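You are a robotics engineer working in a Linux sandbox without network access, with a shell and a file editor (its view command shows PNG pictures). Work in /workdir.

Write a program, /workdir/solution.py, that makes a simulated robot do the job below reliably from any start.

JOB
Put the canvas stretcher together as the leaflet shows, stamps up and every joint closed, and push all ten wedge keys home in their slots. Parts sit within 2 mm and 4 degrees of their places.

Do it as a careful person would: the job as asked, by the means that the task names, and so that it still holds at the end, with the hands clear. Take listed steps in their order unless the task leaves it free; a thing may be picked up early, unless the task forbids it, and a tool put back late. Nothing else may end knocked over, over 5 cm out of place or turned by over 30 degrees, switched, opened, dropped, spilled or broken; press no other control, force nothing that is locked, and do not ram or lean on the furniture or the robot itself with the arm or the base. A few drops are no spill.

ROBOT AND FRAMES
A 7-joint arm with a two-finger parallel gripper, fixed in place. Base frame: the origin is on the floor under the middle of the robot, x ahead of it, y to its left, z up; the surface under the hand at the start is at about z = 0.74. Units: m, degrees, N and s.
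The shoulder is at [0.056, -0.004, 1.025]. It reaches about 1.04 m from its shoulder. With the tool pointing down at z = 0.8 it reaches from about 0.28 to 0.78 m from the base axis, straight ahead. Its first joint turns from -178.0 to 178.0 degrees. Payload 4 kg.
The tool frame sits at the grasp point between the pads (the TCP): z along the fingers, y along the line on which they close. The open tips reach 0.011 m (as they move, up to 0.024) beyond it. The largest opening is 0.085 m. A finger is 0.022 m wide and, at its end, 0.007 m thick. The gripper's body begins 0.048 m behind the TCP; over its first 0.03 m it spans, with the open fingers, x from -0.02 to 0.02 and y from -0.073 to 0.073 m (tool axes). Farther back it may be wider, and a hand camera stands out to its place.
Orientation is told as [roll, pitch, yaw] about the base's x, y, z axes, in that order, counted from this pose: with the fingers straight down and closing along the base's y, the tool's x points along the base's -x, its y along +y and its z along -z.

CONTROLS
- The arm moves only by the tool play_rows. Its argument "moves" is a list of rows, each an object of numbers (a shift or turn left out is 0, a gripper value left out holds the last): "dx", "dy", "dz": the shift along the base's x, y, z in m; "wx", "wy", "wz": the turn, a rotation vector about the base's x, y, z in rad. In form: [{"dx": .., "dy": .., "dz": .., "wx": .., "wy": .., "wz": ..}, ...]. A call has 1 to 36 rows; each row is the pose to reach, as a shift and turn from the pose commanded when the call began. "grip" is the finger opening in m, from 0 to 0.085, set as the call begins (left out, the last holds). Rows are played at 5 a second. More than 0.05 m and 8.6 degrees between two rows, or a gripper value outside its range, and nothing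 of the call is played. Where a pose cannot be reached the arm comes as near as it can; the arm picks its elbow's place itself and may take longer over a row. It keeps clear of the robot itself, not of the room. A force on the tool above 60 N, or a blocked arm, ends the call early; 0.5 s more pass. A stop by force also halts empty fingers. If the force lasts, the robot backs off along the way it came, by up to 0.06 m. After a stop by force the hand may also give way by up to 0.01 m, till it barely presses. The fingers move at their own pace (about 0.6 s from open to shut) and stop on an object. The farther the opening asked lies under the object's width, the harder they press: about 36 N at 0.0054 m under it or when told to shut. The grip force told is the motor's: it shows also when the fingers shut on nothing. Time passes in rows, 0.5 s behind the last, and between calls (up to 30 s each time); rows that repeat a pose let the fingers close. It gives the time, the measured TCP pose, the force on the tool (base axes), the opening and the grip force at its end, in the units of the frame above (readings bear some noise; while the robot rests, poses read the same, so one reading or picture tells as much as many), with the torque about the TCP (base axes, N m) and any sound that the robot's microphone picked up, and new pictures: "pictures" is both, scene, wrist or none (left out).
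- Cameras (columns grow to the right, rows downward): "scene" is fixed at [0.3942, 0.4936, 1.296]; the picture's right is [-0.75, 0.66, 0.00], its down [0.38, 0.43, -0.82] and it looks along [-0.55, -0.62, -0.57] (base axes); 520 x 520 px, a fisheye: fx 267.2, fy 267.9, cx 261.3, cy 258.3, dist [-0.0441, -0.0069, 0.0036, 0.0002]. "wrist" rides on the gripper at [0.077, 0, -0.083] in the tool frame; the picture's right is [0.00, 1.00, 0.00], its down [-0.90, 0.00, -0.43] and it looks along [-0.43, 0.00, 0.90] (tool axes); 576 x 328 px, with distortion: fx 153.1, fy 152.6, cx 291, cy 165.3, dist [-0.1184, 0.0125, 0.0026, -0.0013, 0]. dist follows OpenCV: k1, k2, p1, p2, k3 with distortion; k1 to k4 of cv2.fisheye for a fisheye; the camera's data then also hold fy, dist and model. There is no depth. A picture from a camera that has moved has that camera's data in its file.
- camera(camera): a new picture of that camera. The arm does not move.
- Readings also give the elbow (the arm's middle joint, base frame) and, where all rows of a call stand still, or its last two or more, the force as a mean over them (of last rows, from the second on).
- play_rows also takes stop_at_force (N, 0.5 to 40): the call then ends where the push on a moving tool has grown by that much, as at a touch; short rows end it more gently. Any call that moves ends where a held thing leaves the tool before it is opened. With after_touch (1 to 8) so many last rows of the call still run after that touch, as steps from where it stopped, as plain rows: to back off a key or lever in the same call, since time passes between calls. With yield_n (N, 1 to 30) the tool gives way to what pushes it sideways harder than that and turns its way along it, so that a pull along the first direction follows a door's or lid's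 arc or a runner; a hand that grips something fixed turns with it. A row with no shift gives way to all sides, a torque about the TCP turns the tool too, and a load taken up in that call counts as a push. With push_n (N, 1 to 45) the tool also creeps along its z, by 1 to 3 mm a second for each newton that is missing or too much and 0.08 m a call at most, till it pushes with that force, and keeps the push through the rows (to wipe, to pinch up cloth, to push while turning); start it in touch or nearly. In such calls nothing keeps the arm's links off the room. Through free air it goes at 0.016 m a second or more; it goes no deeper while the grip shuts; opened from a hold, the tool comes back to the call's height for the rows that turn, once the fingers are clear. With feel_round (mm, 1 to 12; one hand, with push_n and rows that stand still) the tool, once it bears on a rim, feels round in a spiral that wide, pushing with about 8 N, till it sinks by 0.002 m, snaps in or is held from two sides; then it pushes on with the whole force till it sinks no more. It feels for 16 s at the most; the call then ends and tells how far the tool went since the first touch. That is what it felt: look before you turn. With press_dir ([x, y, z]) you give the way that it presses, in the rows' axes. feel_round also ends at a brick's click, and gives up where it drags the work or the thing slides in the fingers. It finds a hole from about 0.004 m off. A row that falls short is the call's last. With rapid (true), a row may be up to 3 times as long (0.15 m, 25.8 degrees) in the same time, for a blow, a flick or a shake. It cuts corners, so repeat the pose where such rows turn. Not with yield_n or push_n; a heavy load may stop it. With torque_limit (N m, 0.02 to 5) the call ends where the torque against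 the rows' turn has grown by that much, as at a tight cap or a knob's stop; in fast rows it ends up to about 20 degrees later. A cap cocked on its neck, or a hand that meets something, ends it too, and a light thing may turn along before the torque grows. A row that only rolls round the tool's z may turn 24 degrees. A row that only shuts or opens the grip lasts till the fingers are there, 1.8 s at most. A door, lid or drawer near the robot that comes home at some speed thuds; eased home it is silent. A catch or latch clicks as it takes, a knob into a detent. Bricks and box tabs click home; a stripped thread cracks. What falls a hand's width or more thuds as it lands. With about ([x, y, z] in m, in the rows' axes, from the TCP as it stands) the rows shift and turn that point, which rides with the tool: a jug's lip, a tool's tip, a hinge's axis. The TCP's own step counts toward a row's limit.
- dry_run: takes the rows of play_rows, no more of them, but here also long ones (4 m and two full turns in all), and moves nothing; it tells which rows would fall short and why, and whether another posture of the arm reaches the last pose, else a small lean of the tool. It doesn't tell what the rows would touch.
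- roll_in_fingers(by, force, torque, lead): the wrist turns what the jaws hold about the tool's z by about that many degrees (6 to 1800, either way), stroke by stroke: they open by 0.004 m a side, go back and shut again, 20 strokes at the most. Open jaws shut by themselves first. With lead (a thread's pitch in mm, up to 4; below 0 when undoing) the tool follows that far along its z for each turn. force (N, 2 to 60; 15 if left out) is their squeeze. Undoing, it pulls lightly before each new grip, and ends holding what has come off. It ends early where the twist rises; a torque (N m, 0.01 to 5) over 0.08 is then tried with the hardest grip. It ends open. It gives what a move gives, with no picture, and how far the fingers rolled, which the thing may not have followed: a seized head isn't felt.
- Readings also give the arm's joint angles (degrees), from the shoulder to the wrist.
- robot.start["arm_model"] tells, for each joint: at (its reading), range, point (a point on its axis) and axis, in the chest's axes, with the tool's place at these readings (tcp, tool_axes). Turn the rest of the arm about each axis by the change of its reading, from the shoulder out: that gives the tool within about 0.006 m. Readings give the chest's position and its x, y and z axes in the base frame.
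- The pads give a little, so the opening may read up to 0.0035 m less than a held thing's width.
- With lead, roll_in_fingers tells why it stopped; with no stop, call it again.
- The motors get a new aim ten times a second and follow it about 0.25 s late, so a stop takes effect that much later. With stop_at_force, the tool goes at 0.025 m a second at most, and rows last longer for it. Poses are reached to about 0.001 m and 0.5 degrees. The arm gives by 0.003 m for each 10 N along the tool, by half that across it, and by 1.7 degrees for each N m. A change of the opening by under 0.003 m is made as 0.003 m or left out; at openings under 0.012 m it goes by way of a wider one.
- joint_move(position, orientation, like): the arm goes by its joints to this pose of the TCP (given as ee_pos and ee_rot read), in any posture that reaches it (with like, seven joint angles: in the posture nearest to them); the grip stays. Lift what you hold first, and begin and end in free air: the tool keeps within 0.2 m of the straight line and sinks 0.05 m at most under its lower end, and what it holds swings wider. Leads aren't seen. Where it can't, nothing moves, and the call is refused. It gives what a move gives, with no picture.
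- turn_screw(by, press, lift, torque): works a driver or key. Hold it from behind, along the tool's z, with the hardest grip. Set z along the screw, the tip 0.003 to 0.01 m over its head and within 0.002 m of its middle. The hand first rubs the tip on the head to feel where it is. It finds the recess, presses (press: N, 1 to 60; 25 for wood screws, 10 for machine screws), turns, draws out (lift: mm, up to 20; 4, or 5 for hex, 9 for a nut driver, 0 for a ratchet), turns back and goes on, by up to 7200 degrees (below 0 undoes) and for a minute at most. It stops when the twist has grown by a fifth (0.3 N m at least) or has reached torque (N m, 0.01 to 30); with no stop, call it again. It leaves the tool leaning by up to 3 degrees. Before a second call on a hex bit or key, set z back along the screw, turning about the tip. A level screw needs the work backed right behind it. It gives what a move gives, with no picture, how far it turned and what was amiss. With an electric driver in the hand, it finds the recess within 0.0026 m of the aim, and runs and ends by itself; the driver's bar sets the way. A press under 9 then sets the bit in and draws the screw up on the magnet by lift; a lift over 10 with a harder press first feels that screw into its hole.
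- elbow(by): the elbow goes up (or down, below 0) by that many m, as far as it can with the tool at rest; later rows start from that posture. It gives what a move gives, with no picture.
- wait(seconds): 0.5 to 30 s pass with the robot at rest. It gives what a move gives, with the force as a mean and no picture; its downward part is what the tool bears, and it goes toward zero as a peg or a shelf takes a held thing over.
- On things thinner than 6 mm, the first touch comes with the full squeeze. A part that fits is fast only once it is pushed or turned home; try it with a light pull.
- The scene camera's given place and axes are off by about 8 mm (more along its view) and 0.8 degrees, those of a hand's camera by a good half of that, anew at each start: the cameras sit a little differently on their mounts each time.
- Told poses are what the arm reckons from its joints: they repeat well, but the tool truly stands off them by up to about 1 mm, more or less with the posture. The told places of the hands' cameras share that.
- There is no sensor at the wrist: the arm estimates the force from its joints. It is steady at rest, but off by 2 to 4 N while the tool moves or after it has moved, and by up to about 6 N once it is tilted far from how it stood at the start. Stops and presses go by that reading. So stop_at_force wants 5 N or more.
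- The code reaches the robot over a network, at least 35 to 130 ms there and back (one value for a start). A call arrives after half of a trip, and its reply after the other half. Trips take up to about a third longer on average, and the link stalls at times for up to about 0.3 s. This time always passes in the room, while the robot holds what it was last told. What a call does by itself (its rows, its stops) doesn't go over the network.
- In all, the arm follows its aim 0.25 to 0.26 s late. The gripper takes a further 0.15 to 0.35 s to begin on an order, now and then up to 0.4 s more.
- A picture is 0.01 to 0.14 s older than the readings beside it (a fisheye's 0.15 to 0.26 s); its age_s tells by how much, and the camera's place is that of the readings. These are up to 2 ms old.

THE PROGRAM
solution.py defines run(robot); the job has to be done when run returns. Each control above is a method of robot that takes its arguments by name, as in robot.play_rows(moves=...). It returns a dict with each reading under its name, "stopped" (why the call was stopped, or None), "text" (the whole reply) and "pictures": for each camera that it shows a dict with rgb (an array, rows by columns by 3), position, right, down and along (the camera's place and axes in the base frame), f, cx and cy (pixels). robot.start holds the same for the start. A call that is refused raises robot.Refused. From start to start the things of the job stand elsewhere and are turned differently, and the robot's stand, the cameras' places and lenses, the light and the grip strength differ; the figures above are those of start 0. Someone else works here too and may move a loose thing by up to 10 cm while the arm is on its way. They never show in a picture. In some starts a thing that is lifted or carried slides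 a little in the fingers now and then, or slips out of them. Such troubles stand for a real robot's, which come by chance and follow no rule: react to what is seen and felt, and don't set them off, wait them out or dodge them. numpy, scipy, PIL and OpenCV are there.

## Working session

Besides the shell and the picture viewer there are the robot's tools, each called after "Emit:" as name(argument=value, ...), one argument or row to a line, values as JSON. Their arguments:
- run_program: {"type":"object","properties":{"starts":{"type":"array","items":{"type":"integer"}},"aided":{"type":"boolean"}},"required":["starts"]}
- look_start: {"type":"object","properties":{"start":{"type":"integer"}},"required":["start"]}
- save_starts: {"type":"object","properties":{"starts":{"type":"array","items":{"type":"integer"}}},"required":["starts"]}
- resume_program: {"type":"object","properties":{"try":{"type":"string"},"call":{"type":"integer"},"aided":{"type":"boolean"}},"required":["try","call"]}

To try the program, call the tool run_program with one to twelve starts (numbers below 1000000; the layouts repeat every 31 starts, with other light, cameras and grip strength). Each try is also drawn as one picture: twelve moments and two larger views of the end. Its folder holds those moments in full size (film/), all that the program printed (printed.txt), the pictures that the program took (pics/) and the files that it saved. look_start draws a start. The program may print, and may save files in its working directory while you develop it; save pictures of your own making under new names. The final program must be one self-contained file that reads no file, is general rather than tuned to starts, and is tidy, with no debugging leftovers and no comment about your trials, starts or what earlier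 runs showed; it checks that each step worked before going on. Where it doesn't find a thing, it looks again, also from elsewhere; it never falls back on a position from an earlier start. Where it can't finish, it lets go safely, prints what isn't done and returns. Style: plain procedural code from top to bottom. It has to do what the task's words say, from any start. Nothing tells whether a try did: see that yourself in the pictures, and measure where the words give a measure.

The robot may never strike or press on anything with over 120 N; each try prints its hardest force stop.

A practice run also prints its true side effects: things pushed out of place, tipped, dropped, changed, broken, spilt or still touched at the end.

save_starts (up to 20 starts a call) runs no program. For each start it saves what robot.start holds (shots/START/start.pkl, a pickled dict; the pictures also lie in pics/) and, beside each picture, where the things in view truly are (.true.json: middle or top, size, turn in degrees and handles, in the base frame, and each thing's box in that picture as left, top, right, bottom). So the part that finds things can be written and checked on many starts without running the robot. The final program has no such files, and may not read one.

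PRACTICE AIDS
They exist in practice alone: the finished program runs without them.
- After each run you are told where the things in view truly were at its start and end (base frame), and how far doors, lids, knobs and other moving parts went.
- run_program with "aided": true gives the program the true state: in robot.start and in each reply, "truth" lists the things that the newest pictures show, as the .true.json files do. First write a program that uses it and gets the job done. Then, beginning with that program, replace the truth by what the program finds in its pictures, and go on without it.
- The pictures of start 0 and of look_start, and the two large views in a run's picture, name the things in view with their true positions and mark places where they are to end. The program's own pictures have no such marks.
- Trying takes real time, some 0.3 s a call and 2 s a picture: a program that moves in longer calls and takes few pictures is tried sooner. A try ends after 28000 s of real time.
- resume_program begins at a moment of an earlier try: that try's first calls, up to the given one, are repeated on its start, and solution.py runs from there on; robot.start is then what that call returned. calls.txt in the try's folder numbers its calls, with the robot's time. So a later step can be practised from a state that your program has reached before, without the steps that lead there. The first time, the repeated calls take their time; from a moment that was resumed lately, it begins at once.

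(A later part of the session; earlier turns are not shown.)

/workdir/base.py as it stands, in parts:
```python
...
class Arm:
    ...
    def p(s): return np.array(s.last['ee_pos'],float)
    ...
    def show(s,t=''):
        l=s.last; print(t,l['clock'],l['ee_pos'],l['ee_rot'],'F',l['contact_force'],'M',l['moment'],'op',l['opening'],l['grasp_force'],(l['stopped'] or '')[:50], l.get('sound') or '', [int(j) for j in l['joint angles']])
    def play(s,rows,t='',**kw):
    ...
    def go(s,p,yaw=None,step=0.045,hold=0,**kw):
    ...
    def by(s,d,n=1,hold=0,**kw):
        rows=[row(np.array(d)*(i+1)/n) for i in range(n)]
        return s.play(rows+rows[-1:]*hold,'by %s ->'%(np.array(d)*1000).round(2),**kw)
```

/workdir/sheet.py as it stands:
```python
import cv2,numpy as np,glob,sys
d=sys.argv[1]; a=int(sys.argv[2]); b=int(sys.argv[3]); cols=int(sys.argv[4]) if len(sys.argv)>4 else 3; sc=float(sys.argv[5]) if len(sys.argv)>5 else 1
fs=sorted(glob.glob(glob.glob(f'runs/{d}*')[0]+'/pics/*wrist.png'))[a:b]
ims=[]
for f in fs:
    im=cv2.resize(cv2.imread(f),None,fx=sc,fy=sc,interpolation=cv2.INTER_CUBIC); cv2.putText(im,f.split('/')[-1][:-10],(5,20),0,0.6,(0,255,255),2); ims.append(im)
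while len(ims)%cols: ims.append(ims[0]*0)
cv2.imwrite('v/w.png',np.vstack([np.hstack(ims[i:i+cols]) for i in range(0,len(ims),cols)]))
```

```bash
cd /workdir; grep -v -E '^(ee_|contact_f|moment|opening|grasp_f|joint|elbow|chest|clock)' runs/005*/printed.txt | cut -c1-190; python3 sheet.py 005 1 16
```

```text
go [0.5   0.117 0.85 ] 180.0 -> 5.0 [0.4997, 0.117, 0.8495] [-0.1, -0.1, 179.9] F [0.6, -1.1, -0.6] M [0.28, 0.34, -0.21] op 0.0 20.8  [8, 33, -9, 100, 6, 46, -20]
go [0.5   0.117 0.79 ] 180.0 -> 5.9 [0.4998, 0.1175, 0.7904] [-0.1, -0.1, -179.9] F [1.1, -0.4, -1.3] M [0.32, 0.38, -0.08] op 0.0 20.7  [9, 39, -7, 103, 8, 37, -21]
by [  0.   0. -30.] -> 7.5 [0.5, 0.1173, 0.7726] [-0.1, -0.1, -179.9] F [-0.3, -0.8, -0.1] M [0.4, 0.06, 0.04] op 0.0 20.5 stopped in row 3: the force on the tool changed by as much as was a
go [0.5    0.1173 0.84  ] -179.9 -> 8.7 [0.4998, 0.1172, 0.84] [0.4, 0.3, -179.8] F [2.0, -0.8, -1.0] M [0.17, 0.47, -0.03] op 0.0 21.0  [9, 34, -8, 101, 7, 44, -21]
go [0.407  0.0265 0.84  ] 197.6 -> 10.0 [0.4065, 0.0262, 0.84] [-0.1, 0.2, -162.5] F [0.5, 1.0, -0.2] M [0.16, 0.11, 0.02] op 0.0598 0.1  [-6, 24, -14, 121, 10, 34, 3]
go [0.407  0.0265 0.7747] 197.6 -> 10.9 [0.4075, 0.0275, 0.7741] [-0.1, -0.4, -162.6] F [0.7, 0.1, -0.6] M [0.21, 0.11, -0.03] op 0.0598 0.0  [-2, 34, -9, 124, 13, 23, 0]
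go [0.407  0.0265 0.7747] 197.6 -> 11.7 [0.4071, 0.0263, 0.7754] [0.0, 0.2, -162.1] F [1.2, 0.2, -0.4] M [0.02, 0.23, -0.03] op 0.0598 0.0  [-3, 33, -9, 124, 14, 22, 0]
by [0 0 0] -> 13.6 [0.4071, 0.0263, 0.7751] [-0.1, 0.2, -162.1] F [1.1, 0.1, -0.1] M [-0.02, 0.15, 0.03] op 0.0401 26.0  [-3, 33, -9, 124, 14, 22, 0]
by [ 0.  0. 40.] -> 14.7 [0.4068, 0.0259, 0.8154] [0.0, 0.2, -162.1] F [-0.2, 0.0, 0.0] M [0.29, 0.15, -0.09] op 0.0401 26.2  [-5, 28, -12, 123, 11, 29, 2]
go [0.425  0.0848 0.8147] 180.0 -> 15.9 [0.4253, 0.0849, 0.8141] [0.1, -0.1, 180.0] F [0.4, 0.7, -1.8] M [0.11, 0.06, 0.01] op 0.0401 26.2  [7, 30, -6, 118, 6, 32, -19]
go [0.425  0.0848 0.7787] 180.0 -> 16.6 [0.4246, 0.0847, 0.7787] [0.0, -0.1, -180.0] F [0.9, 2.0, -0.9] M [-0.1, 0.25, 0.04] op 0.0401 25.7  [8, 34, -5, 119, 7, 25, -20]
by [  0.   0. -10.] -> 17.8 [0.4258, 0.0845, 0.7748] [-0.1, 0.1, 180.0] F [1.5, 1.9, -0.7] M [0.03, 0.35, -0.2] op 0.0401 25.9 stopped in row 2: the force on the tool changed by as much as w
by [4. 0. 0.] -> 18.7 [0.4289, 0.0849, 0.775] [-0.1, 0.1, 180.0] F [0.9, 1.5, -0.9] M [0.08, 0.13, -0.24] op 0.0401 26.4  [8, 35, -5, 119, 7, 25, -19]
by [4. 0. 0.] -> 19.7 [0.4334, 0.0848, 0.7745] [0.0, 0.0, 180.0] F [1.4, 1.4, 0.5] M [0.11, 0.25, -0.21] op 0.0401 26.3  [8, 35, -5, 118, 7, 26, -19]
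by [4. 0. 0.] -> 20.6 [0.4379, 0.0845, 0.7747] [-0.1, 0.0, 180.0] F [0.9, 1.0, 2.3] M [0.18, 0.34, -0.14] op 0.0401 25.8  [8, 36, -5, 117, 7, 26, -19]
by [4. 0. 0.] -> 21.6 [0.4414, 0.0851, 0.7746] [0.0, 0.1, 180.0] F [1.2, 1.1, 0.1] M [0.11, 0.17, -0.21] op 0.0401 26.0  [8, 36, -5, 116, 7, 27, -19]
by [4. 0. 0.] -> 22.5 [0.4445, 0.0847, 0.7747] [0.0, 0.1, 180.0] F [0.7, 1.0, -0.8] M [0.09, 0.25, -0.18] op 0.0401 25.6  [8, 36, -5, 116, 7, 27, -19]
by [4. 0. 0.] -> 23.5 [0.4492, 0.0846, 0.7747] [0.0, 0.1, 180.0] F [0.7, 1.2, -1.7] M [-0.17, 0.25, -0.21] op 0.0401 25.7  [8, 37, -5, 115, 7, 27, -19]
by [4. 0. 0.] -> 24.4 [0.4526, 0.085, 0.7746] [-0.1, 0.1, 180.0] F [0.6, 1.5, -0.7] M [-0.1, 0.24, -0.11] op 0.0401 25.7  [8, 37, -5, 114, 7, 28, -18]
by [4. 0. 0.] -> 25.4 [0.4572, 0.0846, 0.7746] [-0.1, 0.1, 180.0] F [1.0, 1.8, -1.2] M [-0.3, 0.25, -0.02] op 0.0401 25.5  [7, 37, -5, 113, 7, 28, -18]
by [4. 0. 0.] -> 26.3 [0.4612, 0.0844, 0.7745] [-0.1, 0.0, 180.0] F [0.9, 1.5, -0.9] M [-0.27, 0.24, -0.02] op 0.0401 25.8  [7, 37, -5, 113, 7, 29, -18]
by [4. 0. 0.] -> 27.3 [0.4657, 0.0852, 0.7746] [-0.1, 0.0, 180.0] F [1.9, 1.3, -0.5] M [-0.19, 0.23, -0.09] op 0.0401 25.8  [7, 38, -5, 112, 7, 29, -18]
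by [4. 0. 0.] -> 28.2 [0.4693, 0.0845, 0.7744] [-0.1, 0.1, 180.0] F [1.9, 1.2, -1.0] M [-0.06, 0.37, -0.18] op 0.0401 25.8  [7, 38, -5, 111, 7, 30, -18]
by [4. 0. 0.] -> 29.2 [0.4705, 0.0849, 0.7745] [0.0, -0.1, 180.0] F [-1.4, 0.4, 0.9] M [-0.13, 0.39, -0.17] op 0.0401 25.6  [7, 38, -5, 111, 7, 30, -18]
by [15.  0.  0.] -> 30.3 [0.4748, 0.0848, 0.7733] [0.1, -1.8, -179.9] F [-16.2, 1.5, 4.0] M [0.03, 0.74, -0.08] op 0.0401 25.7  [6, 39, -6, 108, 6, 33, -17]
by [0 0 0] -> 32.9 [0.4748, 0.0847, 0.7733] [0.1, -1.8, -179.9] F [2.0, 1.0, 0.1] M [0.1, 0.48, -0.04] op 0.0551 0.1  [6, 39, -6, 108, 6, 33, -17]
by [ 0.  0. 50.] -> 33.9 [0.4878, 0.0848, 0.8248] [-0.2, 0.0, -179.9] F [1.0, -0.2, -1.1] M [0.18, 0.22, 0.12] op 0.0551 0.0  [5, 34, -7, 105, 5, 40, -16]
go [0.4878 0.0848 0.84  ] -179.9 -> 34.8 [0.4887, 0.0851, 0.8396] [0.2, 0.1, -179.9] F [1.4, -1.4, -1.1] M [0.4, 0.3, -0.15] op 0.0551 0.1  [6, 32, -7, 105, 5, 42, -16]
go [ 0.449 -0.415  0.84 ] 186.0 -> 37.8 [0.4483, -0.4152, 0.8392] [-0.4, 0.1, -174.4] F [0.7, 1.2, -1.1] M [-0.05, 0.31, 0.08] op 0.0598 0.1  [-51, 46, -8, 75, 6, 58, 48]
go [ 0.449  -0.415   0.7662] 186.0 -> 38.7 [0.4497, -0.4154, 0.7673] [0.1, -0.3, -173.9] F [0.7, 0.3, 0.3] M [0.12, 0.11, 0.04] op 0.0598 0.0  [-50, 52, -7, 78, 7, 49, 47]
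go [ 0.449  -0.415   0.7662] 186.0 -> 39.5 [0.448, -0.4147, 0.7659] [0.0, 0.2, -174.0] F [0.7, 0.2, -0.4] M [0.16, 0.01, 0.07] op 0.0598 0.0  [-51, 52, -7, 79, 7, 48, 47]
by [0 0 0] -> 41.6 [0.4481, -0.4149, 0.766] [0.0, 0.2, -174.0] F [0.3, 0.2, -0.4] M [0.14, -0.04, 0.11] op 0.0401 25.4  [-51, 52, -7, 79, 7, 48, 47]
by [ 0.  0. 40.] -> 42.6 [0.4482, -0.4148, 0.8058] [0.0, 0.2, -174.0] F [0.6, 0.4, -1.5] M [0.16, 0.16, -0.02] op 0.0401 25.4  [-51, 49, -7, 78, 7, 53, 47]
go [ 0.449 -0.415  0.83 ] -174.0 -> 43.3 [0.449, -0.4143, 0.8298] [0.1, -0.3, -173.9] F [1.4, 0.4, -1.0] M [0.0, 0.27, -0.1] op 0.0401 26.0  [-50, 47, -7, 76, 7, 56, 47]
go [ 0.33  -0.225  0.83 ] 90.0 -> 46.3 [0.3303, -0.2257, 0.8309] [0.0, 0.5, 90.0] F [0.6, -0.5, -1.3] M [0.13, 0.27, -0.08] op 0.0401 25.7  [-26, 25, 17, 122, -13, 33, -36]
go [ 0.425  -0.2253  0.83  ] 0.0 -> 49.0 [0.4252, -0.2247, 0.8297] [-0.1, -0.1, 0.1] F [0.4, 0.1, -1.4] M [0.15, 0.26, 0.29] op 0.0401 25.7  [-3, 37, 42, 108, -34, 47, -115]
go [ 0.425  -0.2253  0.7702] 0.0 -> 50.0 [0.4243, -0.2259, 0.7694] [0.1, 0.0, -0.3] F [0.5, -0.6, 0.3] M [0.21, 0.17, 0.16] op 0.0401 25.5  [-7, 43, 36, 110, -40, 39, -110]
by [  0.   0. -10.] -> 51.1 [0.4252, -0.2254, 0.7661] [0.1, 0.0, -0.2] F [1.0, -0.9, 0.5] M [0.31, 0.17, 0.07] op 0.0401 25.5 stopped in row 2: the force on the tool changed by as much as wa
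by [4. 0. 0.] -> 52.1 [0.429, -0.2261, 0.7663] [0.1, 0.0, -0.2] F [0.9, -0.8, 2.7] M [0.33, 0.53, 0.08] op 0.0401 25.9  [-7, 44, 36, 110, -41, 39, -110]
by [4. 0. 0.] -> 53.0 [0.4327, -0.2261, 0.7661] [0.1, 0.0, -0.2] F [1.0, 0.0, 1.2] M [0.18, 0.28, 0.03] op 0.0401 25.6  [-7, 44, 36, 109, -41, 39, -111]
by [4. 0. 0.] -> 54.0 [0.4365, -0.2255, 0.7661] [0.1, 0.0, -0.2] F [0.7, -0.1, 0.3] M [0.01, 0.17, 0.02] op 0.0401 25.8  [-6, 45, 36, 108, -41, 40, -112]
by [4. 0. 0.] -> 54.9 [0.4409, -0.2261, 0.7661] [0.1, 0.0, -0.2] F [0.6, -0.3, 0.5] M [0.06, 0.27, 0.02] op 0.0401 25.7  [-6, 45, 36, 107, -41, 40, -112]
by [4. 0. 0.] -> 55.9 [0.4449, -0.2255, 0.766] [0.1, 0.0, -0.2] F [0.8, -0.5, 0.1] M [0.04, 0.18, 0.03] op 0.0401 25.4  [-6, 45, 36, 107, -40, 41, -113]
by [4. 0. 0.] -> 56.8 [0.4484, -0.226, 0.7662] [0.1, 0.0, -0.2] F [0.6, -0.4, 0.6] M [-0.04, 0.13, -0.04] op 0.0401 25.4  [-6, 46, 36, 106, -40, 41, -113]
by [4. 0. 0.] -> 57.8 [0.4524, -0.2256, 0.7662] [0.1, 0.0, -0.2] F [0.1, -0.1, -0.3] M [0.01, 0.18, -0.13] op 0.0401 25.5  [-6, 46, 37, 105, -40, 41, -114]
by [4. 0. 0.] -> 58.7 [0.4571, -0.2259, 0.766] [0.1, 0.0, -0.2] F [-0.9, -0.5, 0.2] M [0.06, 0.12, -0.16] op 0.0401 25.8  [-5, 46, 37, 105, -40, 42, -114]
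by [4. 0. 0.] -> 59.7 [0.461, -0.2263, 0.766] [0.1, 0.0, -0.2] F [-1.0, 0.1, -0.6] M [0.03, -0.03, -0.09] op 0.0401 25.8  [-5, 47, 37, 104, -40, 42, -115]
by [4. 0. 0.] -> 60.6 [0.4642, -0.2254, 0.7659] [0.1, 0.0, -0.2] F [-0.9, 0.1, -1.1] M [-0.01, -0.04, -0.04] op 0.0401 26.0  [-5, 47, 37, 103, -40, 43, -115]
by [4. 0. 0.] -> 61.6 [0.4687, -0.2259, 0.7657] [0.1, 0.0, -0.2] F [-1.2, 0.7, -0.3] M [-0.12, -0.04, 0.0] op 0.0401 25.3  [-5, 47, 37, 103, -40, 43, -115]
by [4. 0. 0.] -> 62.5 [0.4714, -0.226, 0.766] [0.1, 0.1, -0.1] F [-4.4, 0.8, 0.9] M [0.03, 0.04, 0.14] op 0.0401 25.6  [-5, 47, 37, 102, -40, 44, -116]
by [15.  0.  0.] -> 63.7 [0.4765, -0.2263, 0.7647] [0.4, 1.4, -0.3] F [-19.0, 0.3, 3.7] M [0.0, 0.39, 0.12] op 0.0401 25.3  [-4, 49, 38, 100, -39, 46, -118]
by [0 0 0] -> 65.9 [0.4764, -0.2261, 0.7647] [0.4, 1.4, -0.3] F [-0.8, 0.3, -0.2] M [-0.03, 0.03, -0.07] op 0.0551 0.1  [-4, 49, 38, 100, -39, 46, -118]
by [ 0.  0. 50.] -> 66.8 [0.4879, -0.2255, 0.8164] [0.1, -0.2, -0.3] F [1.0, 0.0, -0.1] M [0.31, -0.01, -0.17] op 0.0551 0.0  [-2, 44, 41, 98, -36, 51, -121]
go [ 0.4879 -0.2255  0.84  ] -0.3 -> 67.7 [0.4873, -0.2254, 0.84] [0.1, -0.2, -0.2] F [-0.6, 0.5, -1.1] M [0.08, 0.07, -0.15] op 0.0551 0.0  [-1, 42, 42, 97, -34, 54, -122]
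go [0.38   0.2495 0.84  ] 82.0 -> 71.2 [0.3804, 0.2489, 0.8395] [-0.1, 0.3, 82.0] F [0.5, -0.2, 0.4] M [0.12, 0.24, 0.1] op 0.05 0.1  [55, 30, 24, 111, -17, 41, -118]
go [0.38   0.2495 0.7674] 82.0 -> 72.9 [0.3797, 0.2499, 0.7684] [0.1, -0.1, 82.1] F [0.6, -0.1, 0.2] M [0.05, 0.07, 0.06] op 0.05 0.1  [50, 38, 18, 114, -23, 30, -113]
go [0.38   0.2495 0.7674] 82.0 -> 73.6 [0.3803, 0.2497, 0.7667] [0.1, -0.1, 82.1] F [0.3, 0.0, 0.3] M [0.13, 0.07, 0.02] op 0.05 0.1  [50, 39, 18, 114, -23, 29, -112]
by [0 0 0] -> 75.6 [0.38, 0.2497, 0.7667] [0.1, -0.1, 82.1] F [0.3, 0.1, 0.0] M [0.11, 0.08, -0.08] op 0.0299 26.1  [50, 39, 18, 114, -23, 29, -112]
by [ 0.  0. 40.] -> 76.5 [0.381, 0.249, 0.8074] [0.1, 0.0, 82.1] F [0.6, -0.4, -1.3] M [0.01, 0.17, -0.14] op 0.0299 25.7  [53, 34, 22, 113, -21, 36, -115]
go [ 0.447 -0.07   0.82 ] 180.0 -> 79.5 [0.4462, -0.0697, 0.8193] [0.0, 0.0, 179.8] F [0.5, 0.9, -0.6] M [0.18, 0.28, -0.21] op 0.0299 25.8  [-16, 31, -8, 114, 7, 35, 2]
go [ 0.447  -0.07    0.7714] 180.0 -> 80.4 [0.4473, -0.0699, 0.7716] [-0.1, 0.3, -179.8] F [0.1, 0.2, -0.2] M [-0.08, 0.04, -0.12] op 0.0299 25.9  [-15, 37, -7, 116, 9, 26, 1]
by [  0.   0. -10.] -> 81.5 [0.447, -0.0698, 0.7665] [-0.1, 0.2, -179.8] F [0.3, 0.0, 0.3] M [0.09, 0.14, -0.06] op 0.0299 25.7 stopped in row 2: the force on the tool changed by as much as 
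by [4. 0. 0.] -> 82.5 [0.451, -0.0704, 0.7667] [-0.1, 0.3, -179.8] F [0.6, 0.4, 0.5] M [-0.12, 0.13, -0.12] op 0.0299 25.7  [-15, 38, -6, 115, 9, 26, 1]
by [4. 0. 0.] -> 83.5 [0.4553, -0.0697, 0.7664] [-0.1, 0.3, -179.8] F [0.8, -0.5, -0.2] M [0.08, 0.27, -0.14] op 0.0299 25.8  [-15, 38, -6, 115, 9, 26, 1]
by [4. 0. 0.] -> 84.4 [0.4594, -0.0695, 0.7666] [-0.1, 0.3, -179.9] F [0.0, -0.2, 0.3] M [0.05, 0.22, -0.26] op 0.0299 25.6  [-15, 38, -6, 114, 9, 27, 1]
by [4. 0. 0.] -> 85.3 [0.4633, -0.0701, 0.7663] [-0.1, 0.3, -179.8] F [0.1, -0.2, 0.9] M [0.21, 0.12, -0.26] op 0.0299 25.9  [-15, 38, -6, 113, 9, 27, 1]
by [4. 0. 0.] -> 86.3 [0.4673, -0.0697, 0.7665] [-0.1, 0.3, -179.8] F [0.2, 0.0, 0.8] M [0.03, 0.2, -0.19] op 0.0299 25.7  [-14, 39, -7, 112, 9, 28, 1]
by [4. 0. 0.] -> 87.2 [0.4699, -0.0702, 0.7666] [-0.1, 0.3, -179.9] F [-2.3, 0.1, 1.8] M [-0.18, 0.1, -0.1] op 0.0299 26.1  [-14, 39, -7, 112, 9, 28, 1]
by [4. 0. 0.] -> 88.2 [0.4702, -0.0702, 0.7665] [-0.1, -0.4, -180.0] F [-8.0, -0.1, 3.3] M [-0.1, 0.22, -0.17] op 0.0299 25.1  [-14, 39, -6, 111, 8, 29, 1]
by [15.  0.  0.] -> 89.3 [0.4767, -0.0704, 0.7649] [-0.1, -1.8, 180.0] F [-18.7, -1.3, 3.7] M [0.06, 0.35, -0.09] op 0.0299 26.2  [-14, 40, -6, 108, 8, 32, 1]
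by [0 0 0] -> 91.5 [0.477, -0.0702, 0.765] [-0.1, -1.8, 180.0] F [0.0, -0.4, 0.9] M [0.08, -0.02, -0.06] op 0.0449 0.1  [-14, 40, -6, 108, 8, 32, 1]
by [ 0.  0. 50.] -> 92.5 [0.4901, -0.0703, 0.8169] [-0.1, 0.2, 180.0] F [0.9, 0.0, -0.4] M [0.08, 0.2, 0.11] op 0.0449 0.0  [-15, 35, -8, 106, 7, 38, 2]
go [ 0.4  -0.07  0.88] 180.0 -> 93.8 [0.4004, -0.0691, 0.8795] [0.0, -0.1, -180.0] F [0.8, -0.1, 0.6] M [-0.02, 0.06, -0.09] op 0.0847 0.1  [-19, 19, -10, 118, 5, 42, 6]
```

View /workdir/v/w.png

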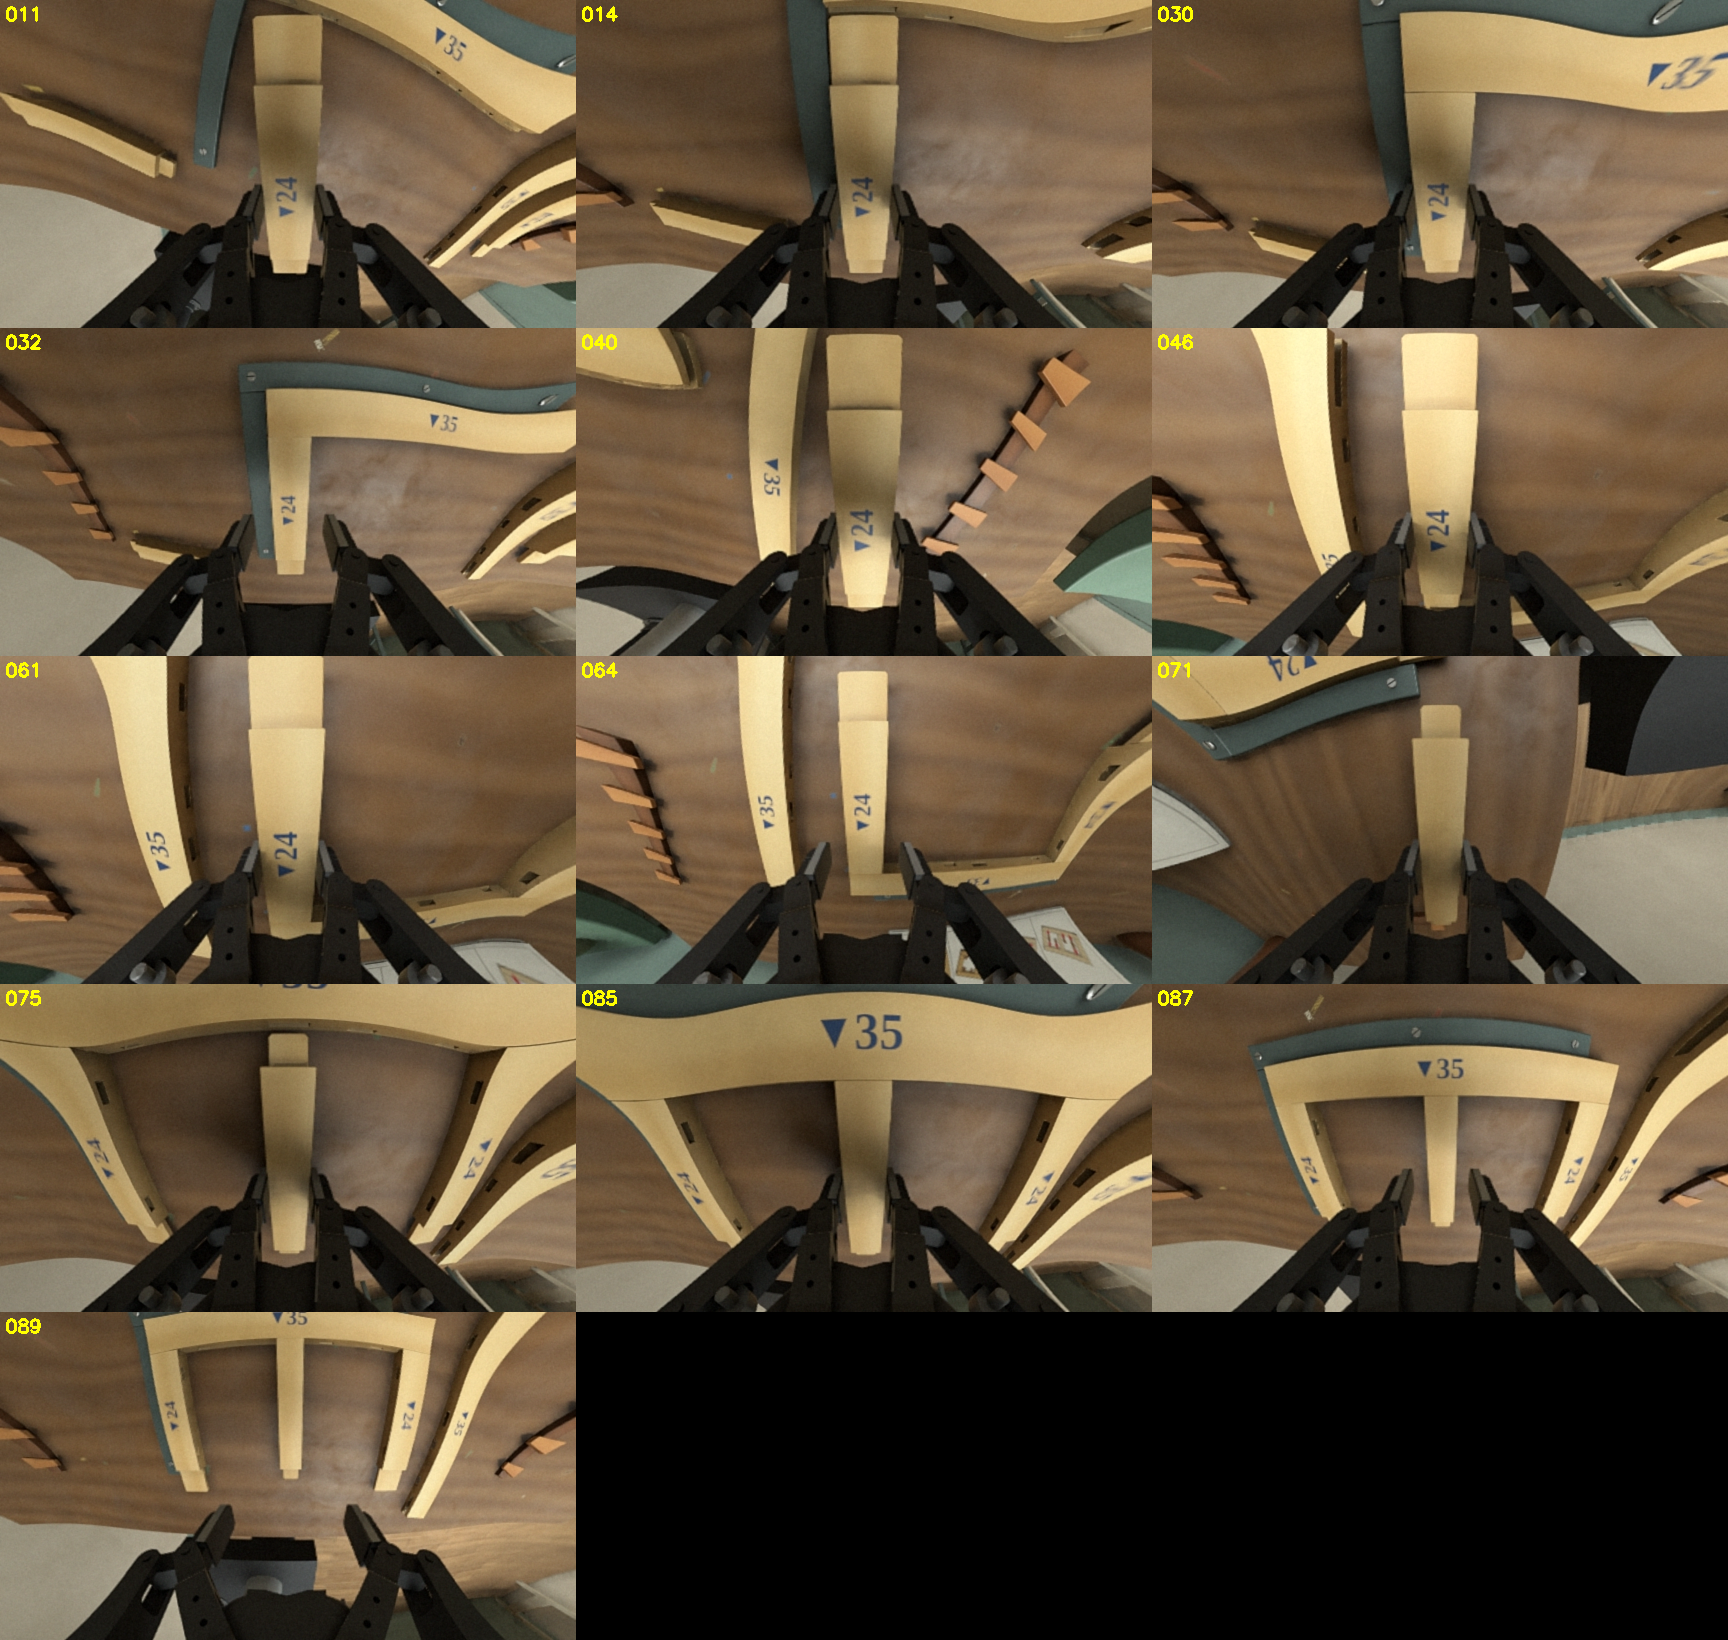

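```bash
cd /workdir; tail -3 runs/005*/calls.txt | cut -c1-200; sed -i "s/l\['stopped'\] or ''/(l['stopped'] or '')[:50], l.get('sound') or ''/" base.py; cat base.py > solution.py; cat >> solution.py <<'EOF'
def run(robot):
    a=Arm(robot)
    def pick(x,y,yaw,w,tip):
        z=tip+(0.0212 if w>0.035 else 0.0228)
        a.go([a.p[0],a.p[1],0.84]); a.go([x,y,0.84],yaw,grip=w+0.015); a.go([x,y,z],yaw); a.go([x,y,z],yaw)
        a.by([0,0,0],hold=4,grip=0.0); a.by([0,0,0.04],2,pictures='wrist'); return z
    z=pick(0.469,-0.324,172,0.04,0.747)
    a.go([0.325,-0.0707,0.83],90)
    a.go([0.325,-0.0707,z+0.004],90); a.by([0,0,-0.01],2,stop_at_force=5,pictures='wrist')
    for k in range(4): a.by([0.004,0,0],hold=1)
    a.by([0,0,0],hold=3,grip=0.046); a.by([0,0,0.05],2,pictures='wrist')
    a.go([0.30,-0.0707,0.81],180,grip=0.06); a.go([0.30,-0.0707,0.763],180)
    for k in range(12): a.by([0.004,0,0],hold=1)
    print(a.last['text'])
    a.go(a.p+[-0.012,0,0]); a.by([0,0,0.1],3,pictures='wrist')
    # key: tip points to -y
    a.go([0.413,0.417,0.84],90,grip=0.034,pictures='wrist')
    a.go([0.413,0.417,0.778],90); a.go([0.413,0.417,0.778],90)
    a.by([0,0,-0.012],2,stop_at_force=5,pictures='wrist'); a.by([0,0,0.001]);
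    a.by([0,0,0],hold=4,grip=0.0,pictures='wrist'); a.by([0,0,0.04],2,pictures='wrist')
    a.go([0.51,-0.1775,0.81],180); a.go([0.505,-0.1775,0.77],180,pictures='wrist')
    a.by([0,0,-0.012],2,stop_at_force=5,pictures='wrist')
    a.by([0,0,0.0043],pictures='wrist')
EOF
```

```text
71 91.5 s play_rows
72 92.5 s play_rows
73 93.8 s play_rows
```

Emit:
resume_program(
  try="005_start1",
  call=73,
  aided=true,
)

```text
start 1: the program ran to its end; ended at 146 s after 42 calls; force stops 0; side effects: stretcher key0 is still touched; picture: runs/006_start1/film.png
truly, at the start (base frame, m): short stretcher bar middle [0.407, 0.026, 0.75], turned 18.0 degrees; short stretcher bar middle [0.449, -0.415, 0.75], turned 6.0 degrees; crossbar middle [0.38, 0.249, 0.75], turned -98.0 degrees; long stretcher bar middle [0.469, -0.324, 0.75], turned 172.0 degrees; wedge key middle [0.413, 0.407, 0.751], turned 180.0 degrees; wedge key middle [0.396, -0.511, 0.751], turned -20.0 degrees; wedge key middle [0.465, 0.407, 0.751], turned 180.0 degrees; wedge key middle [0.445, -0.528, 0.751], turned -20.0 degrees; wedge key middle [0.517, 0.407, 0.751], turned 180.0 degrees; wedge key middle [0.494, -0.546, 0.751], turned -20.0 degrees; wedge key middle [0.569, 0.407, 0.751], turned 180.0 degrees; wedge key middle [0.543, -0.564, 0.751], turned -20.0 degrees; wedge key middle [0.621, 0.407, 0.751], turned 180.0 degrees; wedge key middle [0.591, -0.581, 0.751], turned -20.0 degrees; long stretcher bar middle [0.57, -0.07, 0.75], turned -90.0 degrees; leaflet middle [0.81, 0.028, 0.873], turned -89.0 degrees
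truly, at the end (base frame, m): short stretcher bar middle [0.454, 0.085, 0.75], turned 0.0 degrees; short stretcher bar middle [0.467, -0.226, 0.75], turned -180.0 degrees; crossbar middle [0.466, -0.071, 0.75], turned 0.0 degrees; long stretcher bar middle [0.338, -0.071, 0.75], turned 93.0 degrees; wedge key middle [0.513, -0.178, 0.747], turned -89.0 degrees; wedge key middle [0.396, -0.511, 0.751], turned -20.0 degrees; wedge key middle [0.464, 0.407, 0.751], turned 180.0 degrees; wedge key middle [0.445, -0.528, 0.751], turned -20.0 degrees; wedge key middle [0.516, 0.407, 0.751], turned 180.0 degrees; wedge key middle [0.494, -0.546, 0.751], turned -20.0 degrees; wedge key middle [0.568, 0.407, 0.751], turned 180.0 degrees; wedge key middle [0.543, -0.564, 0.751], turned -20.0 degrees; wedge key middle [0.62, 0.407, 0.751], turned 180.0 degrees; wedge key middle [0.591, -0.581, 0.751], turned -20.0 degrees; long stretcher bar middle [0.566, -0.071, 0.75], turned -90.0 degrees; leaflet middle [0.81, 0.028, 0.873], turned -89.0 degrees
gles: [-17.0, 32.5, -3.2, 136.1, 8.4, 14.4, 6.1]
elbow: [0.274, -0.0709, 1.3799]
joints allow a turn about the tool's z of: [260.0, -240.0]
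chest position: [-0.0005, -0.0001, 1.0248]
chest axes: [[1.0, 0.0, 0.0007], [0.0, 1.0, 0.0001], [-0.0007, -0.0001, 1.0]]
go [ 0.3107 -0.0695  0.7633] 180.0 -> 128.7 [0.322, -0.069, 0.7624] [-0.1, 1.2, -179.8] F [-18.5, 0.3, 0.1] M [0.26, 0.45, -0.12] op 0.0551 0.1   [-17, 31, -2, 140, 9, 7, 6]
by [  0.   0. 100.] -> 130.0 [0.3361, -0.0709, 0.8632] [0.4, 2.9, -180.0] F [0.4, -0.8, -0.8] M [0.32, 0.26, -0.07] op 0.0605 0.0   [-23, 13, -10, 133, 4, 30, 10]
go [0.413 0.417 0.84 ] 90.0 -> 133.4 [0.4125, 0.4172, 0.8396] [-0.2, 0.2, 90.0] F [0.6, -0.4, 0.3] M [0.09, 0.24, -0.1] op 0.0343 0.1   [71, 47, 38, 82, -31, 60, -115]
go [0.413 0.417 0.778] 90.0 -> 134.3 [0.4134, 0.4167, 0.7786] [-0.1, -0.4, 90.0] F [0.9, 0.2, -0.7] M [0.02, 0.22, 0.14] op 0.0343 0.1   [70, 52, 36, 85, -36, 53, -111]
go [0.413 0.417 0.778] 90.0 -> 135.1 [0.4126, 0.4172, 0.7776] [-0.2, 0.1, 90.1] F [0.8, 0.4, -0.2] M [0.04, 0.26, 0.12] op 0.0343 0.0   [70, 53, 37, 85, -36, 54, -112]
by [  0.   0. -12.] -> 136.3 [0.4128, 0.4168, 0.7703] [-0.1, 0.1, 90.1] F [0.4, -0.2, 1.1] M [0.02, 0.15, 0.19] op 0.0347 0.2 stopped in row 2: the force on the tool changed by  [70, 53, 36, 85, -36, 53, -112]
by [0. 0. 1.] -> 137.1 [0.4127, 0.4167, 0.7714] [-0.2, 0.1, 90.1] F [0.8, 0.1, -0.1] M [-0.01, 0.15, 0.16] op 0.0343 0.1   [70, 53, 36, 85, -36, 53, -112]
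by [0 0 0] -> 139.0 [0.4126, 0.4171, 0.7718] [0.1, 0.1, 90.1] F [1.0, -0.4, -0.1] M [0.13, 0.12, 0.13] op 0.0211 26.2   [69, 53, 36, 85, -36, 53, -112]
by [ 0.  0. 40.] -> 140.0 [0.4124, 0.4173, 0.8119] [0.1, 0.1, 90.1] F [0.8, -0.3, -0.3] M [0.16, 0.42, -0.07] op 0.0211 25.7   [70, 50, 38, 84, -34, 58, -113]
go [ 0.51   -0.1775  0.81  ] 180.0 -> 143.3 [0.5107, -0.1777, 0.809] [-0.2, 0.3, 179.7] F [0.8, 0.3, -0.6] M [0.1, 0.1, 0.04] op 0.0207 25.5   [-15, 39, 9, 97, -9, 43, 29]
go [ 0.505  -0.1775  0.77  ] 180.0 -> 144.1 [0.5053, -0.1777, 0.7705] [0.0, -0.2, -179.9] F [0.8, 0.3, -0.5] M [0.05, 0.06, -0.04] op 0.0207 25.8   [-16, 43, 9, 99, -10, 38, 30]
by [  0.   0. -12.] -> 145.4 [0.5043, -0.178, 0.7628] [0.0, -0.2, -179.9] F [0.6, -0.8, 0.1] M [0.25, 0.09, 0.07] op 0.0207 25.3 stopped in row 2: the force on the tool changed by  [-16, 44, 8, 99, -10, 36, 30]
by [0.  0.  4.3] -> 146.1 [0.5053, -0.1775, 0.767] [0.0, -0.2, -179.9] F [0.5, -0.4, -0.1] M [0.08, 0.04, -0.17] op 0.0207 25.9   [-16, 43, 9, 99, -10, 37, 30]
```

```bash
cd /workdir; grep -v -E '^(ee_|contact_f|moment|opening|grasp_f|joint|elbow|chest|clock)' runs/006*/printed.txt | cut -c1-170; python3 sheet.py 006 -12 100; tail -2 runs/006*/calls.txt | cut -c1-100
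```

```text
go [ 0.4004 -0.0691  0.84  ] -180.0 -> 94.6 [0.3992, -0.0691, 0.8403] [0.0, -0.3, 180.0] F [0.8, 0.0, 0.8] M [0.21, 0.08, 0.02] op 0.0847 0.0   [-18, 24, -9, 121, 6, 34, 
go [ 0.469 -0.324  0.84 ] 172.0 -> 96.5 [0.4696, -0.3248, 0.8401] [0.1, 0.2, 172.2] F [0.8, 0.0, 0.2] M [0.18, 0.17, -0.08] op 0.0547 0.1   [-41, 41, -5, 87, 4, 51, 27]
go [ 0.469  -0.324   0.7682] 172.0 -> 97.4 [0.47, -0.324, 0.7682] [-0.3, 0.2, 171.8] F [-0.3, -0.6, 0.2] M [0.06, 0.1, 0.04] op 0.0547 0.1   [-41, 47, -4, 89, 4, 42, 26]
go [ 0.469  -0.324   0.7682] 172.0 -> 98.2 [0.4681, -0.3239, 0.768] [0.2, 0.0, 172.0] F [-0.9, -0.7, 0.3] M [0.27, 0.05, -0.16] op 0.0547 0.0   [-41, 47, -4, 90, 5, 42, 2
by [0 0 0] -> 100.1 [0.4685, -0.3236, 0.768] [0.1, 0.0, 172.0] F [-0.9, -0.1, 0.2] M [0.24, -0.02, -0.1] op 0.0401 26.0   [-41, 47, -4, 90, 5, 42, 26]
by [ 0.  0. 40.] -> 101.1 [0.4684, -0.3237, 0.8078] [0.1, -0.1, 172.1] F [-0.4, 1.0, -3.1] M [0.06, -0.06, 0.06] op 0.0401 25.8   [-41, 43, -4, 88, 4, 47, 26]
go [ 0.325  -0.0707  0.83  ] 90.0 -> 103.7 [0.3247, -0.0707, 0.8302] [0.1, 0.0, 90.1] F [1.2, 0.0, -1.2] M [0.23, 0.13, -0.06] op 0.0401 25.2   [0, 19, 19, 135, -14, 26, 
go [ 0.325  -0.0707  0.7722] 90.0 -> 104.6 [0.3247, -0.0706, 0.7721] [-0.1, -0.1, 89.7] F [0.8, -0.4, -1.4] M [0.27, 0.36, 0.06] op 0.0401 26.0   [-8, 29, 9, 138, -22, 12
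by [  0.   0. -10.] -> 105.7 [0.3253, -0.0708, 0.7684] [0.0, -0.1, 89.7] F [0.4, -0.7, 0.3] M [0.21, 0.42, 0.06] op 0.0401 25.9 stopped in row 2: the force on the tool ch
by [4. 0. 0.] -> 106.6 [0.329, -0.0707, 0.7684] [0.0, -0.1, 89.8] F [0.3, -0.4, -0.3] M [0.28, 0.18, -0.07] op 0.0401 25.5   [-8, 30, 9, 137, -23, 12, -51]
by [4. 0. 0.] -> 107.6 [0.3334, -0.0711, 0.7685] [0.0, -0.1, 89.8] F [-0.1, 0.1, -0.8] M [0.13, 0.09, -0.07] op 0.0401 26.0   [-7, 31, 9, 137, -23, 13, -51]
by [4. 0. 0.] -> 108.5 [0.3376, -0.0705, 0.7688] [0.0, -0.1, 89.8] F [-0.4, -0.2, -0.6] M [0.22, 0.09, 0.1] op 0.0401 26.4   [-6, 31, 10, 136, -23, 13, -52]
by [4. 0. 0.] -> 109.5 [0.3411, -0.0708, 0.7684] [0.0, -0.1, 89.8] F [-0.6, -0.7, -0.6] M [0.29, 0.05, 0.05] op 0.0401 26.3   [-6, 31, 10, 135, -23, 14, -52]
by [0 0 0] -> 111.2 [0.3411, -0.0708, 0.7684] [0.0, -0.1, 89.8] F [-0.7, -0.1, -0.9] M [0.17, 0.02, 0.02] op 0.0462 0.0   [-6, 31, 10, 135, -23, 14, -52]
by [ 0.  0. 50.] -> 112.2 [0.3409, -0.0706, 0.8186] [-0.1, -0.1, 89.8] F [0.0, 1.0, 0.2] M [0.04, -0.02, 0.04] op 0.0462 0.2   [0, 22, 19, 133, -17, 25, -57]
go [ 0.3    -0.0707  0.81  ] 180.0 -> 115.0 [0.3005, -0.0706, 0.8098] [0.2, 0.0, -179.9] F [1.0, 0.5, 0.0] M [0.11, 0.21, 0.03] op 0.0605 0.1   [-21, 21, -6, 140, 7, 18, 
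go [ 0.3    -0.0707  0.763 ] 180.0 -> 115.9 [0.2997, -0.071, 0.7634] [0.1, -0.1, 179.9] F [-0.5, 0.5, -0.2] M [0.13, 0.04, 0.15] op 0.0605 0.1   [-17, 31, -1, 142, 9, 6, 
by [4. 0. 0.] -> 116.9 [0.304, -0.0709, 0.7633] [0.2, -0.1, 179.9] F [0.1, 1.1, -0.2] M [-0.12, 0.16, 0.0] op 0.0605 0.1   [-17, 31, -1, 142, 9, 6, 6]
by [4. 0. 0.] -> 117.9 [0.3081, -0.0711, 0.7635] [0.2, -0.1, 179.9] F [0.1, 0.5, -0.3] M [-0.05, 0.21, -0.04] op 0.0605 0.0   [-17, 31, -2, 141, 9, 7, 6]
by [4. 0. 0.] -> 118.9 [0.312, -0.0703, 0.7635] [0.2, 0.0, 179.9] F [-0.3, 0.4, -0.4] M [-0.06, 0.17, -0.05] op 0.0605 0.1   [-17, 31, -2, 140, 9, 8, 6]
by [4. 0. 0.] -> 119.8 [0.3154, -0.0712, 0.7637] [0.2, 0.0, 179.9] F [0.3, 1.0, -0.1] M [-0.14, 0.22, -0.01] op 0.0605 0.1   [-17, 31, -2, 140, 9, 8, 6]
by [4. 0. 0.] -> 120.8 [0.3198, -0.0712, 0.7635] [0.2, 0.0, 179.9] F [0.8, 1.0, 0.0] M [0.0, 0.19, 0.0] op 0.0605 0.1   [-17, 31, -2, 139, 9, 9, 6]
by [4. 0. 0.] -> 121.7 [0.3223, -0.0706, 0.7639] [0.1, -0.3, 179.9] F [-2.3, 0.4, 0.4] M [-0.02, 0.21, -0.06] op 0.0609 0.2   [-17, 31, -2, 138, 8, 9, 6]
by [4. 0. 0.] -> 122.7 [0.3222, -0.0699, 0.7635] [-0.1, -0.6, 179.9] F [-7.7, -0.1, 1.4] M [-0.06, 0.23, -0.09] op 0.0609 0.4   [-17, 31, -2, 138, 8, 10, 6]
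by [4. 0. 0.] -> 123.6 [0.3223, -0.07, 0.7635] [-0.1, -1.0, 180.0] F [-11.3, 0.7, 3.1] M [-0.01, 0.23, -0.05] op 0.0609 0.6   [-17, 32, -3, 138, 8, 11, 6]
by [4. 0. 0.] -> 124.6 [0.3224, -0.0697, 0.7633] [-0.2, -1.3, 180.0] F [-17.2, 0.5, 4.6] M [-0.05, 0.23, -0.05] op 0.0609 0.5   [-17, 32, -3, 137, 8, 11, 6]
by [4. 0. 0.] -> 125.5 [0.3225, -0.0696, 0.7632] [-0.3, -1.7, 180.0] F [-22.9, -1.9, 6.0] M [0.02, 0.27, 0.02] op 0.0609 1.3   [-17, 32, -3, 137, 8, 12, 6]
by [4. 0. 0.] -> 126.5 [0.3226, -0.0695, 0.7632] [-0.3, -2.1, 180.0] F [-28.0, -2.3, 7.5] M [0.01, 0.25, 0.01] op 0.0612 1.5   [-17, 32, -3, 136, 8, 13, 6]
by [4. 0. 0.] -> 127.4 [0.3227, -0.0695, 0.7633] [-0.3, -2.8, 180.0] F [-28.4, -2.7, 7.6] M [0.02, 0.28, -0.01] op 0.0612 1.4   [-17, 32, -3, 136, 8, 14, 6]
go [ 0.3107 -0.0695  0.7633] 180.0 -> 128.7 [0.322, -0.069, 0.7624] [-0.1, 1.2, -179.8] F [-18.5, 0.3, 0.1] M [0.26, 0.45, -0.12] op 0.0551 0.1   [-17, 31, -2, 140, 9, 7,
by [  0.   0. 100.] -> 130.0 [0.3361, -0.0709, 0.8632] [0.4, 2.9, -180.0] F [0.4, -0.8, -0.8] M [0.32, 0.26, -0.07] op 0.0605 0.0   [-23, 13, -10, 133, 4, 30, 10]
go [0.413 0.417 0.84 ] 90.0 -> 133.4 [0.4125, 0.4172, 0.8396] [-0.2, 0.2, 90.0] F [0.6, -0.4, 0.3] M [0.09, 0.24, -0.1] op 0.0343 0.1   [71, 47, 38, 82, -31, 60, -115]
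go [0.413 0.417 0.778] 90.0 -> 134.3 [0.4134, 0.4167, 0.7786] [-0.1, -0.4, 90.0] F [0.9, 0.2, -0.7] M [0.02, 0.22, 0.14] op 0.0343 0.1   [70, 52, 36, 85, -36, 53, -111]
go [0.413 0.417 0.778] 90.0 -> 135.1 [0.4126, 0.4172, 0.7776] [-0.2, 0.1, 90.1] F [0.8, 0.4, -0.2] M [0.04, 0.26, 0.12] op 0.0343 0.0   [70, 53, 37, 85, -36, 54, -112]
by [  0.   0. -12.] -> 136.3 [0.4128, 0.4168, 0.7703] [-0.1, 0.1, 90.1] F [0.4, -0.2, 1.1] M [0.02, 0.15, 0.19] op 0.0347 0.2 stopped in row 2: the force on the tool chan
by [0. 0. 1.] -> 137.1 [0.4127, 0.4167, 0.7714] [-0.2, 0.1, 90.1] F [0.8, 0.1, -0.1] M [-0.01, 0.15, 0.16] op 0.0343 0.1   [70, 53, 36, 85, -36, 53, -112]
by [0 0 0] -> 139.0 [0.4126, 0.4171, 0.7718] [0.1, 0.1, 90.1] F [1.0, -0.4, -0.1] M [0.13, 0.12, 0.13] op 0.0211 26.2   [69, 53, 36, 85, -36, 53, -112]
by [ 0.  0. 40.] -> 140.0 [0.4124, 0.4173, 0.8119] [0.1, 0.1, 90.1] F [0.8, -0.3, -0.3] M [0.16, 0.42, -0.07] op 0.0211 25.7   [70, 50, 38, 84, -34, 58, -113]
go [ 0.51   -0.1775  0.81  ] 180.0 -> 143.3 [0.5107, -0.1777, 0.809] [-0.2, 0.3, 179.7] F [0.8, 0.3, -0.6] M [0.1, 0.1, 0.04] op 0.0207 25.5   [-15, 39, 9, 97, -9, 43, 29
go [ 0.505  -0.1775  0.77  ] 180.0 -> 144.1 [0.5053, -0.1777, 0.7705] [0.0, -0.2, -179.9] F [0.8, 0.3, -0.5] M [0.05, 0.06, -0.04] op 0.0207 25.8   [-16, 43, 9, 99, -10, 
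by [  0.   0. -12.] -> 145.4 [0.5043, -0.178, 0.7628] [0.0, -0.2, -179.9] F [0.6, -0.8, 0.1] M [0.25, 0.09, 0.07] op 0.0207 25.3 stopped in row 2: the force on the tool c
by [0.  0.  4.3] -> 146.1 [0.5053, -0.1775, 0.767] [0.0, -0.2, -179.9] F [0.5, -0.4, -0.1] M [0.08, 0.04, -0.17] op 0.0207 25.9   [-16, 43, 9, 99, -10, 37, 30]
114 145.4 s play_rows
115 146.1 s play_rows
```

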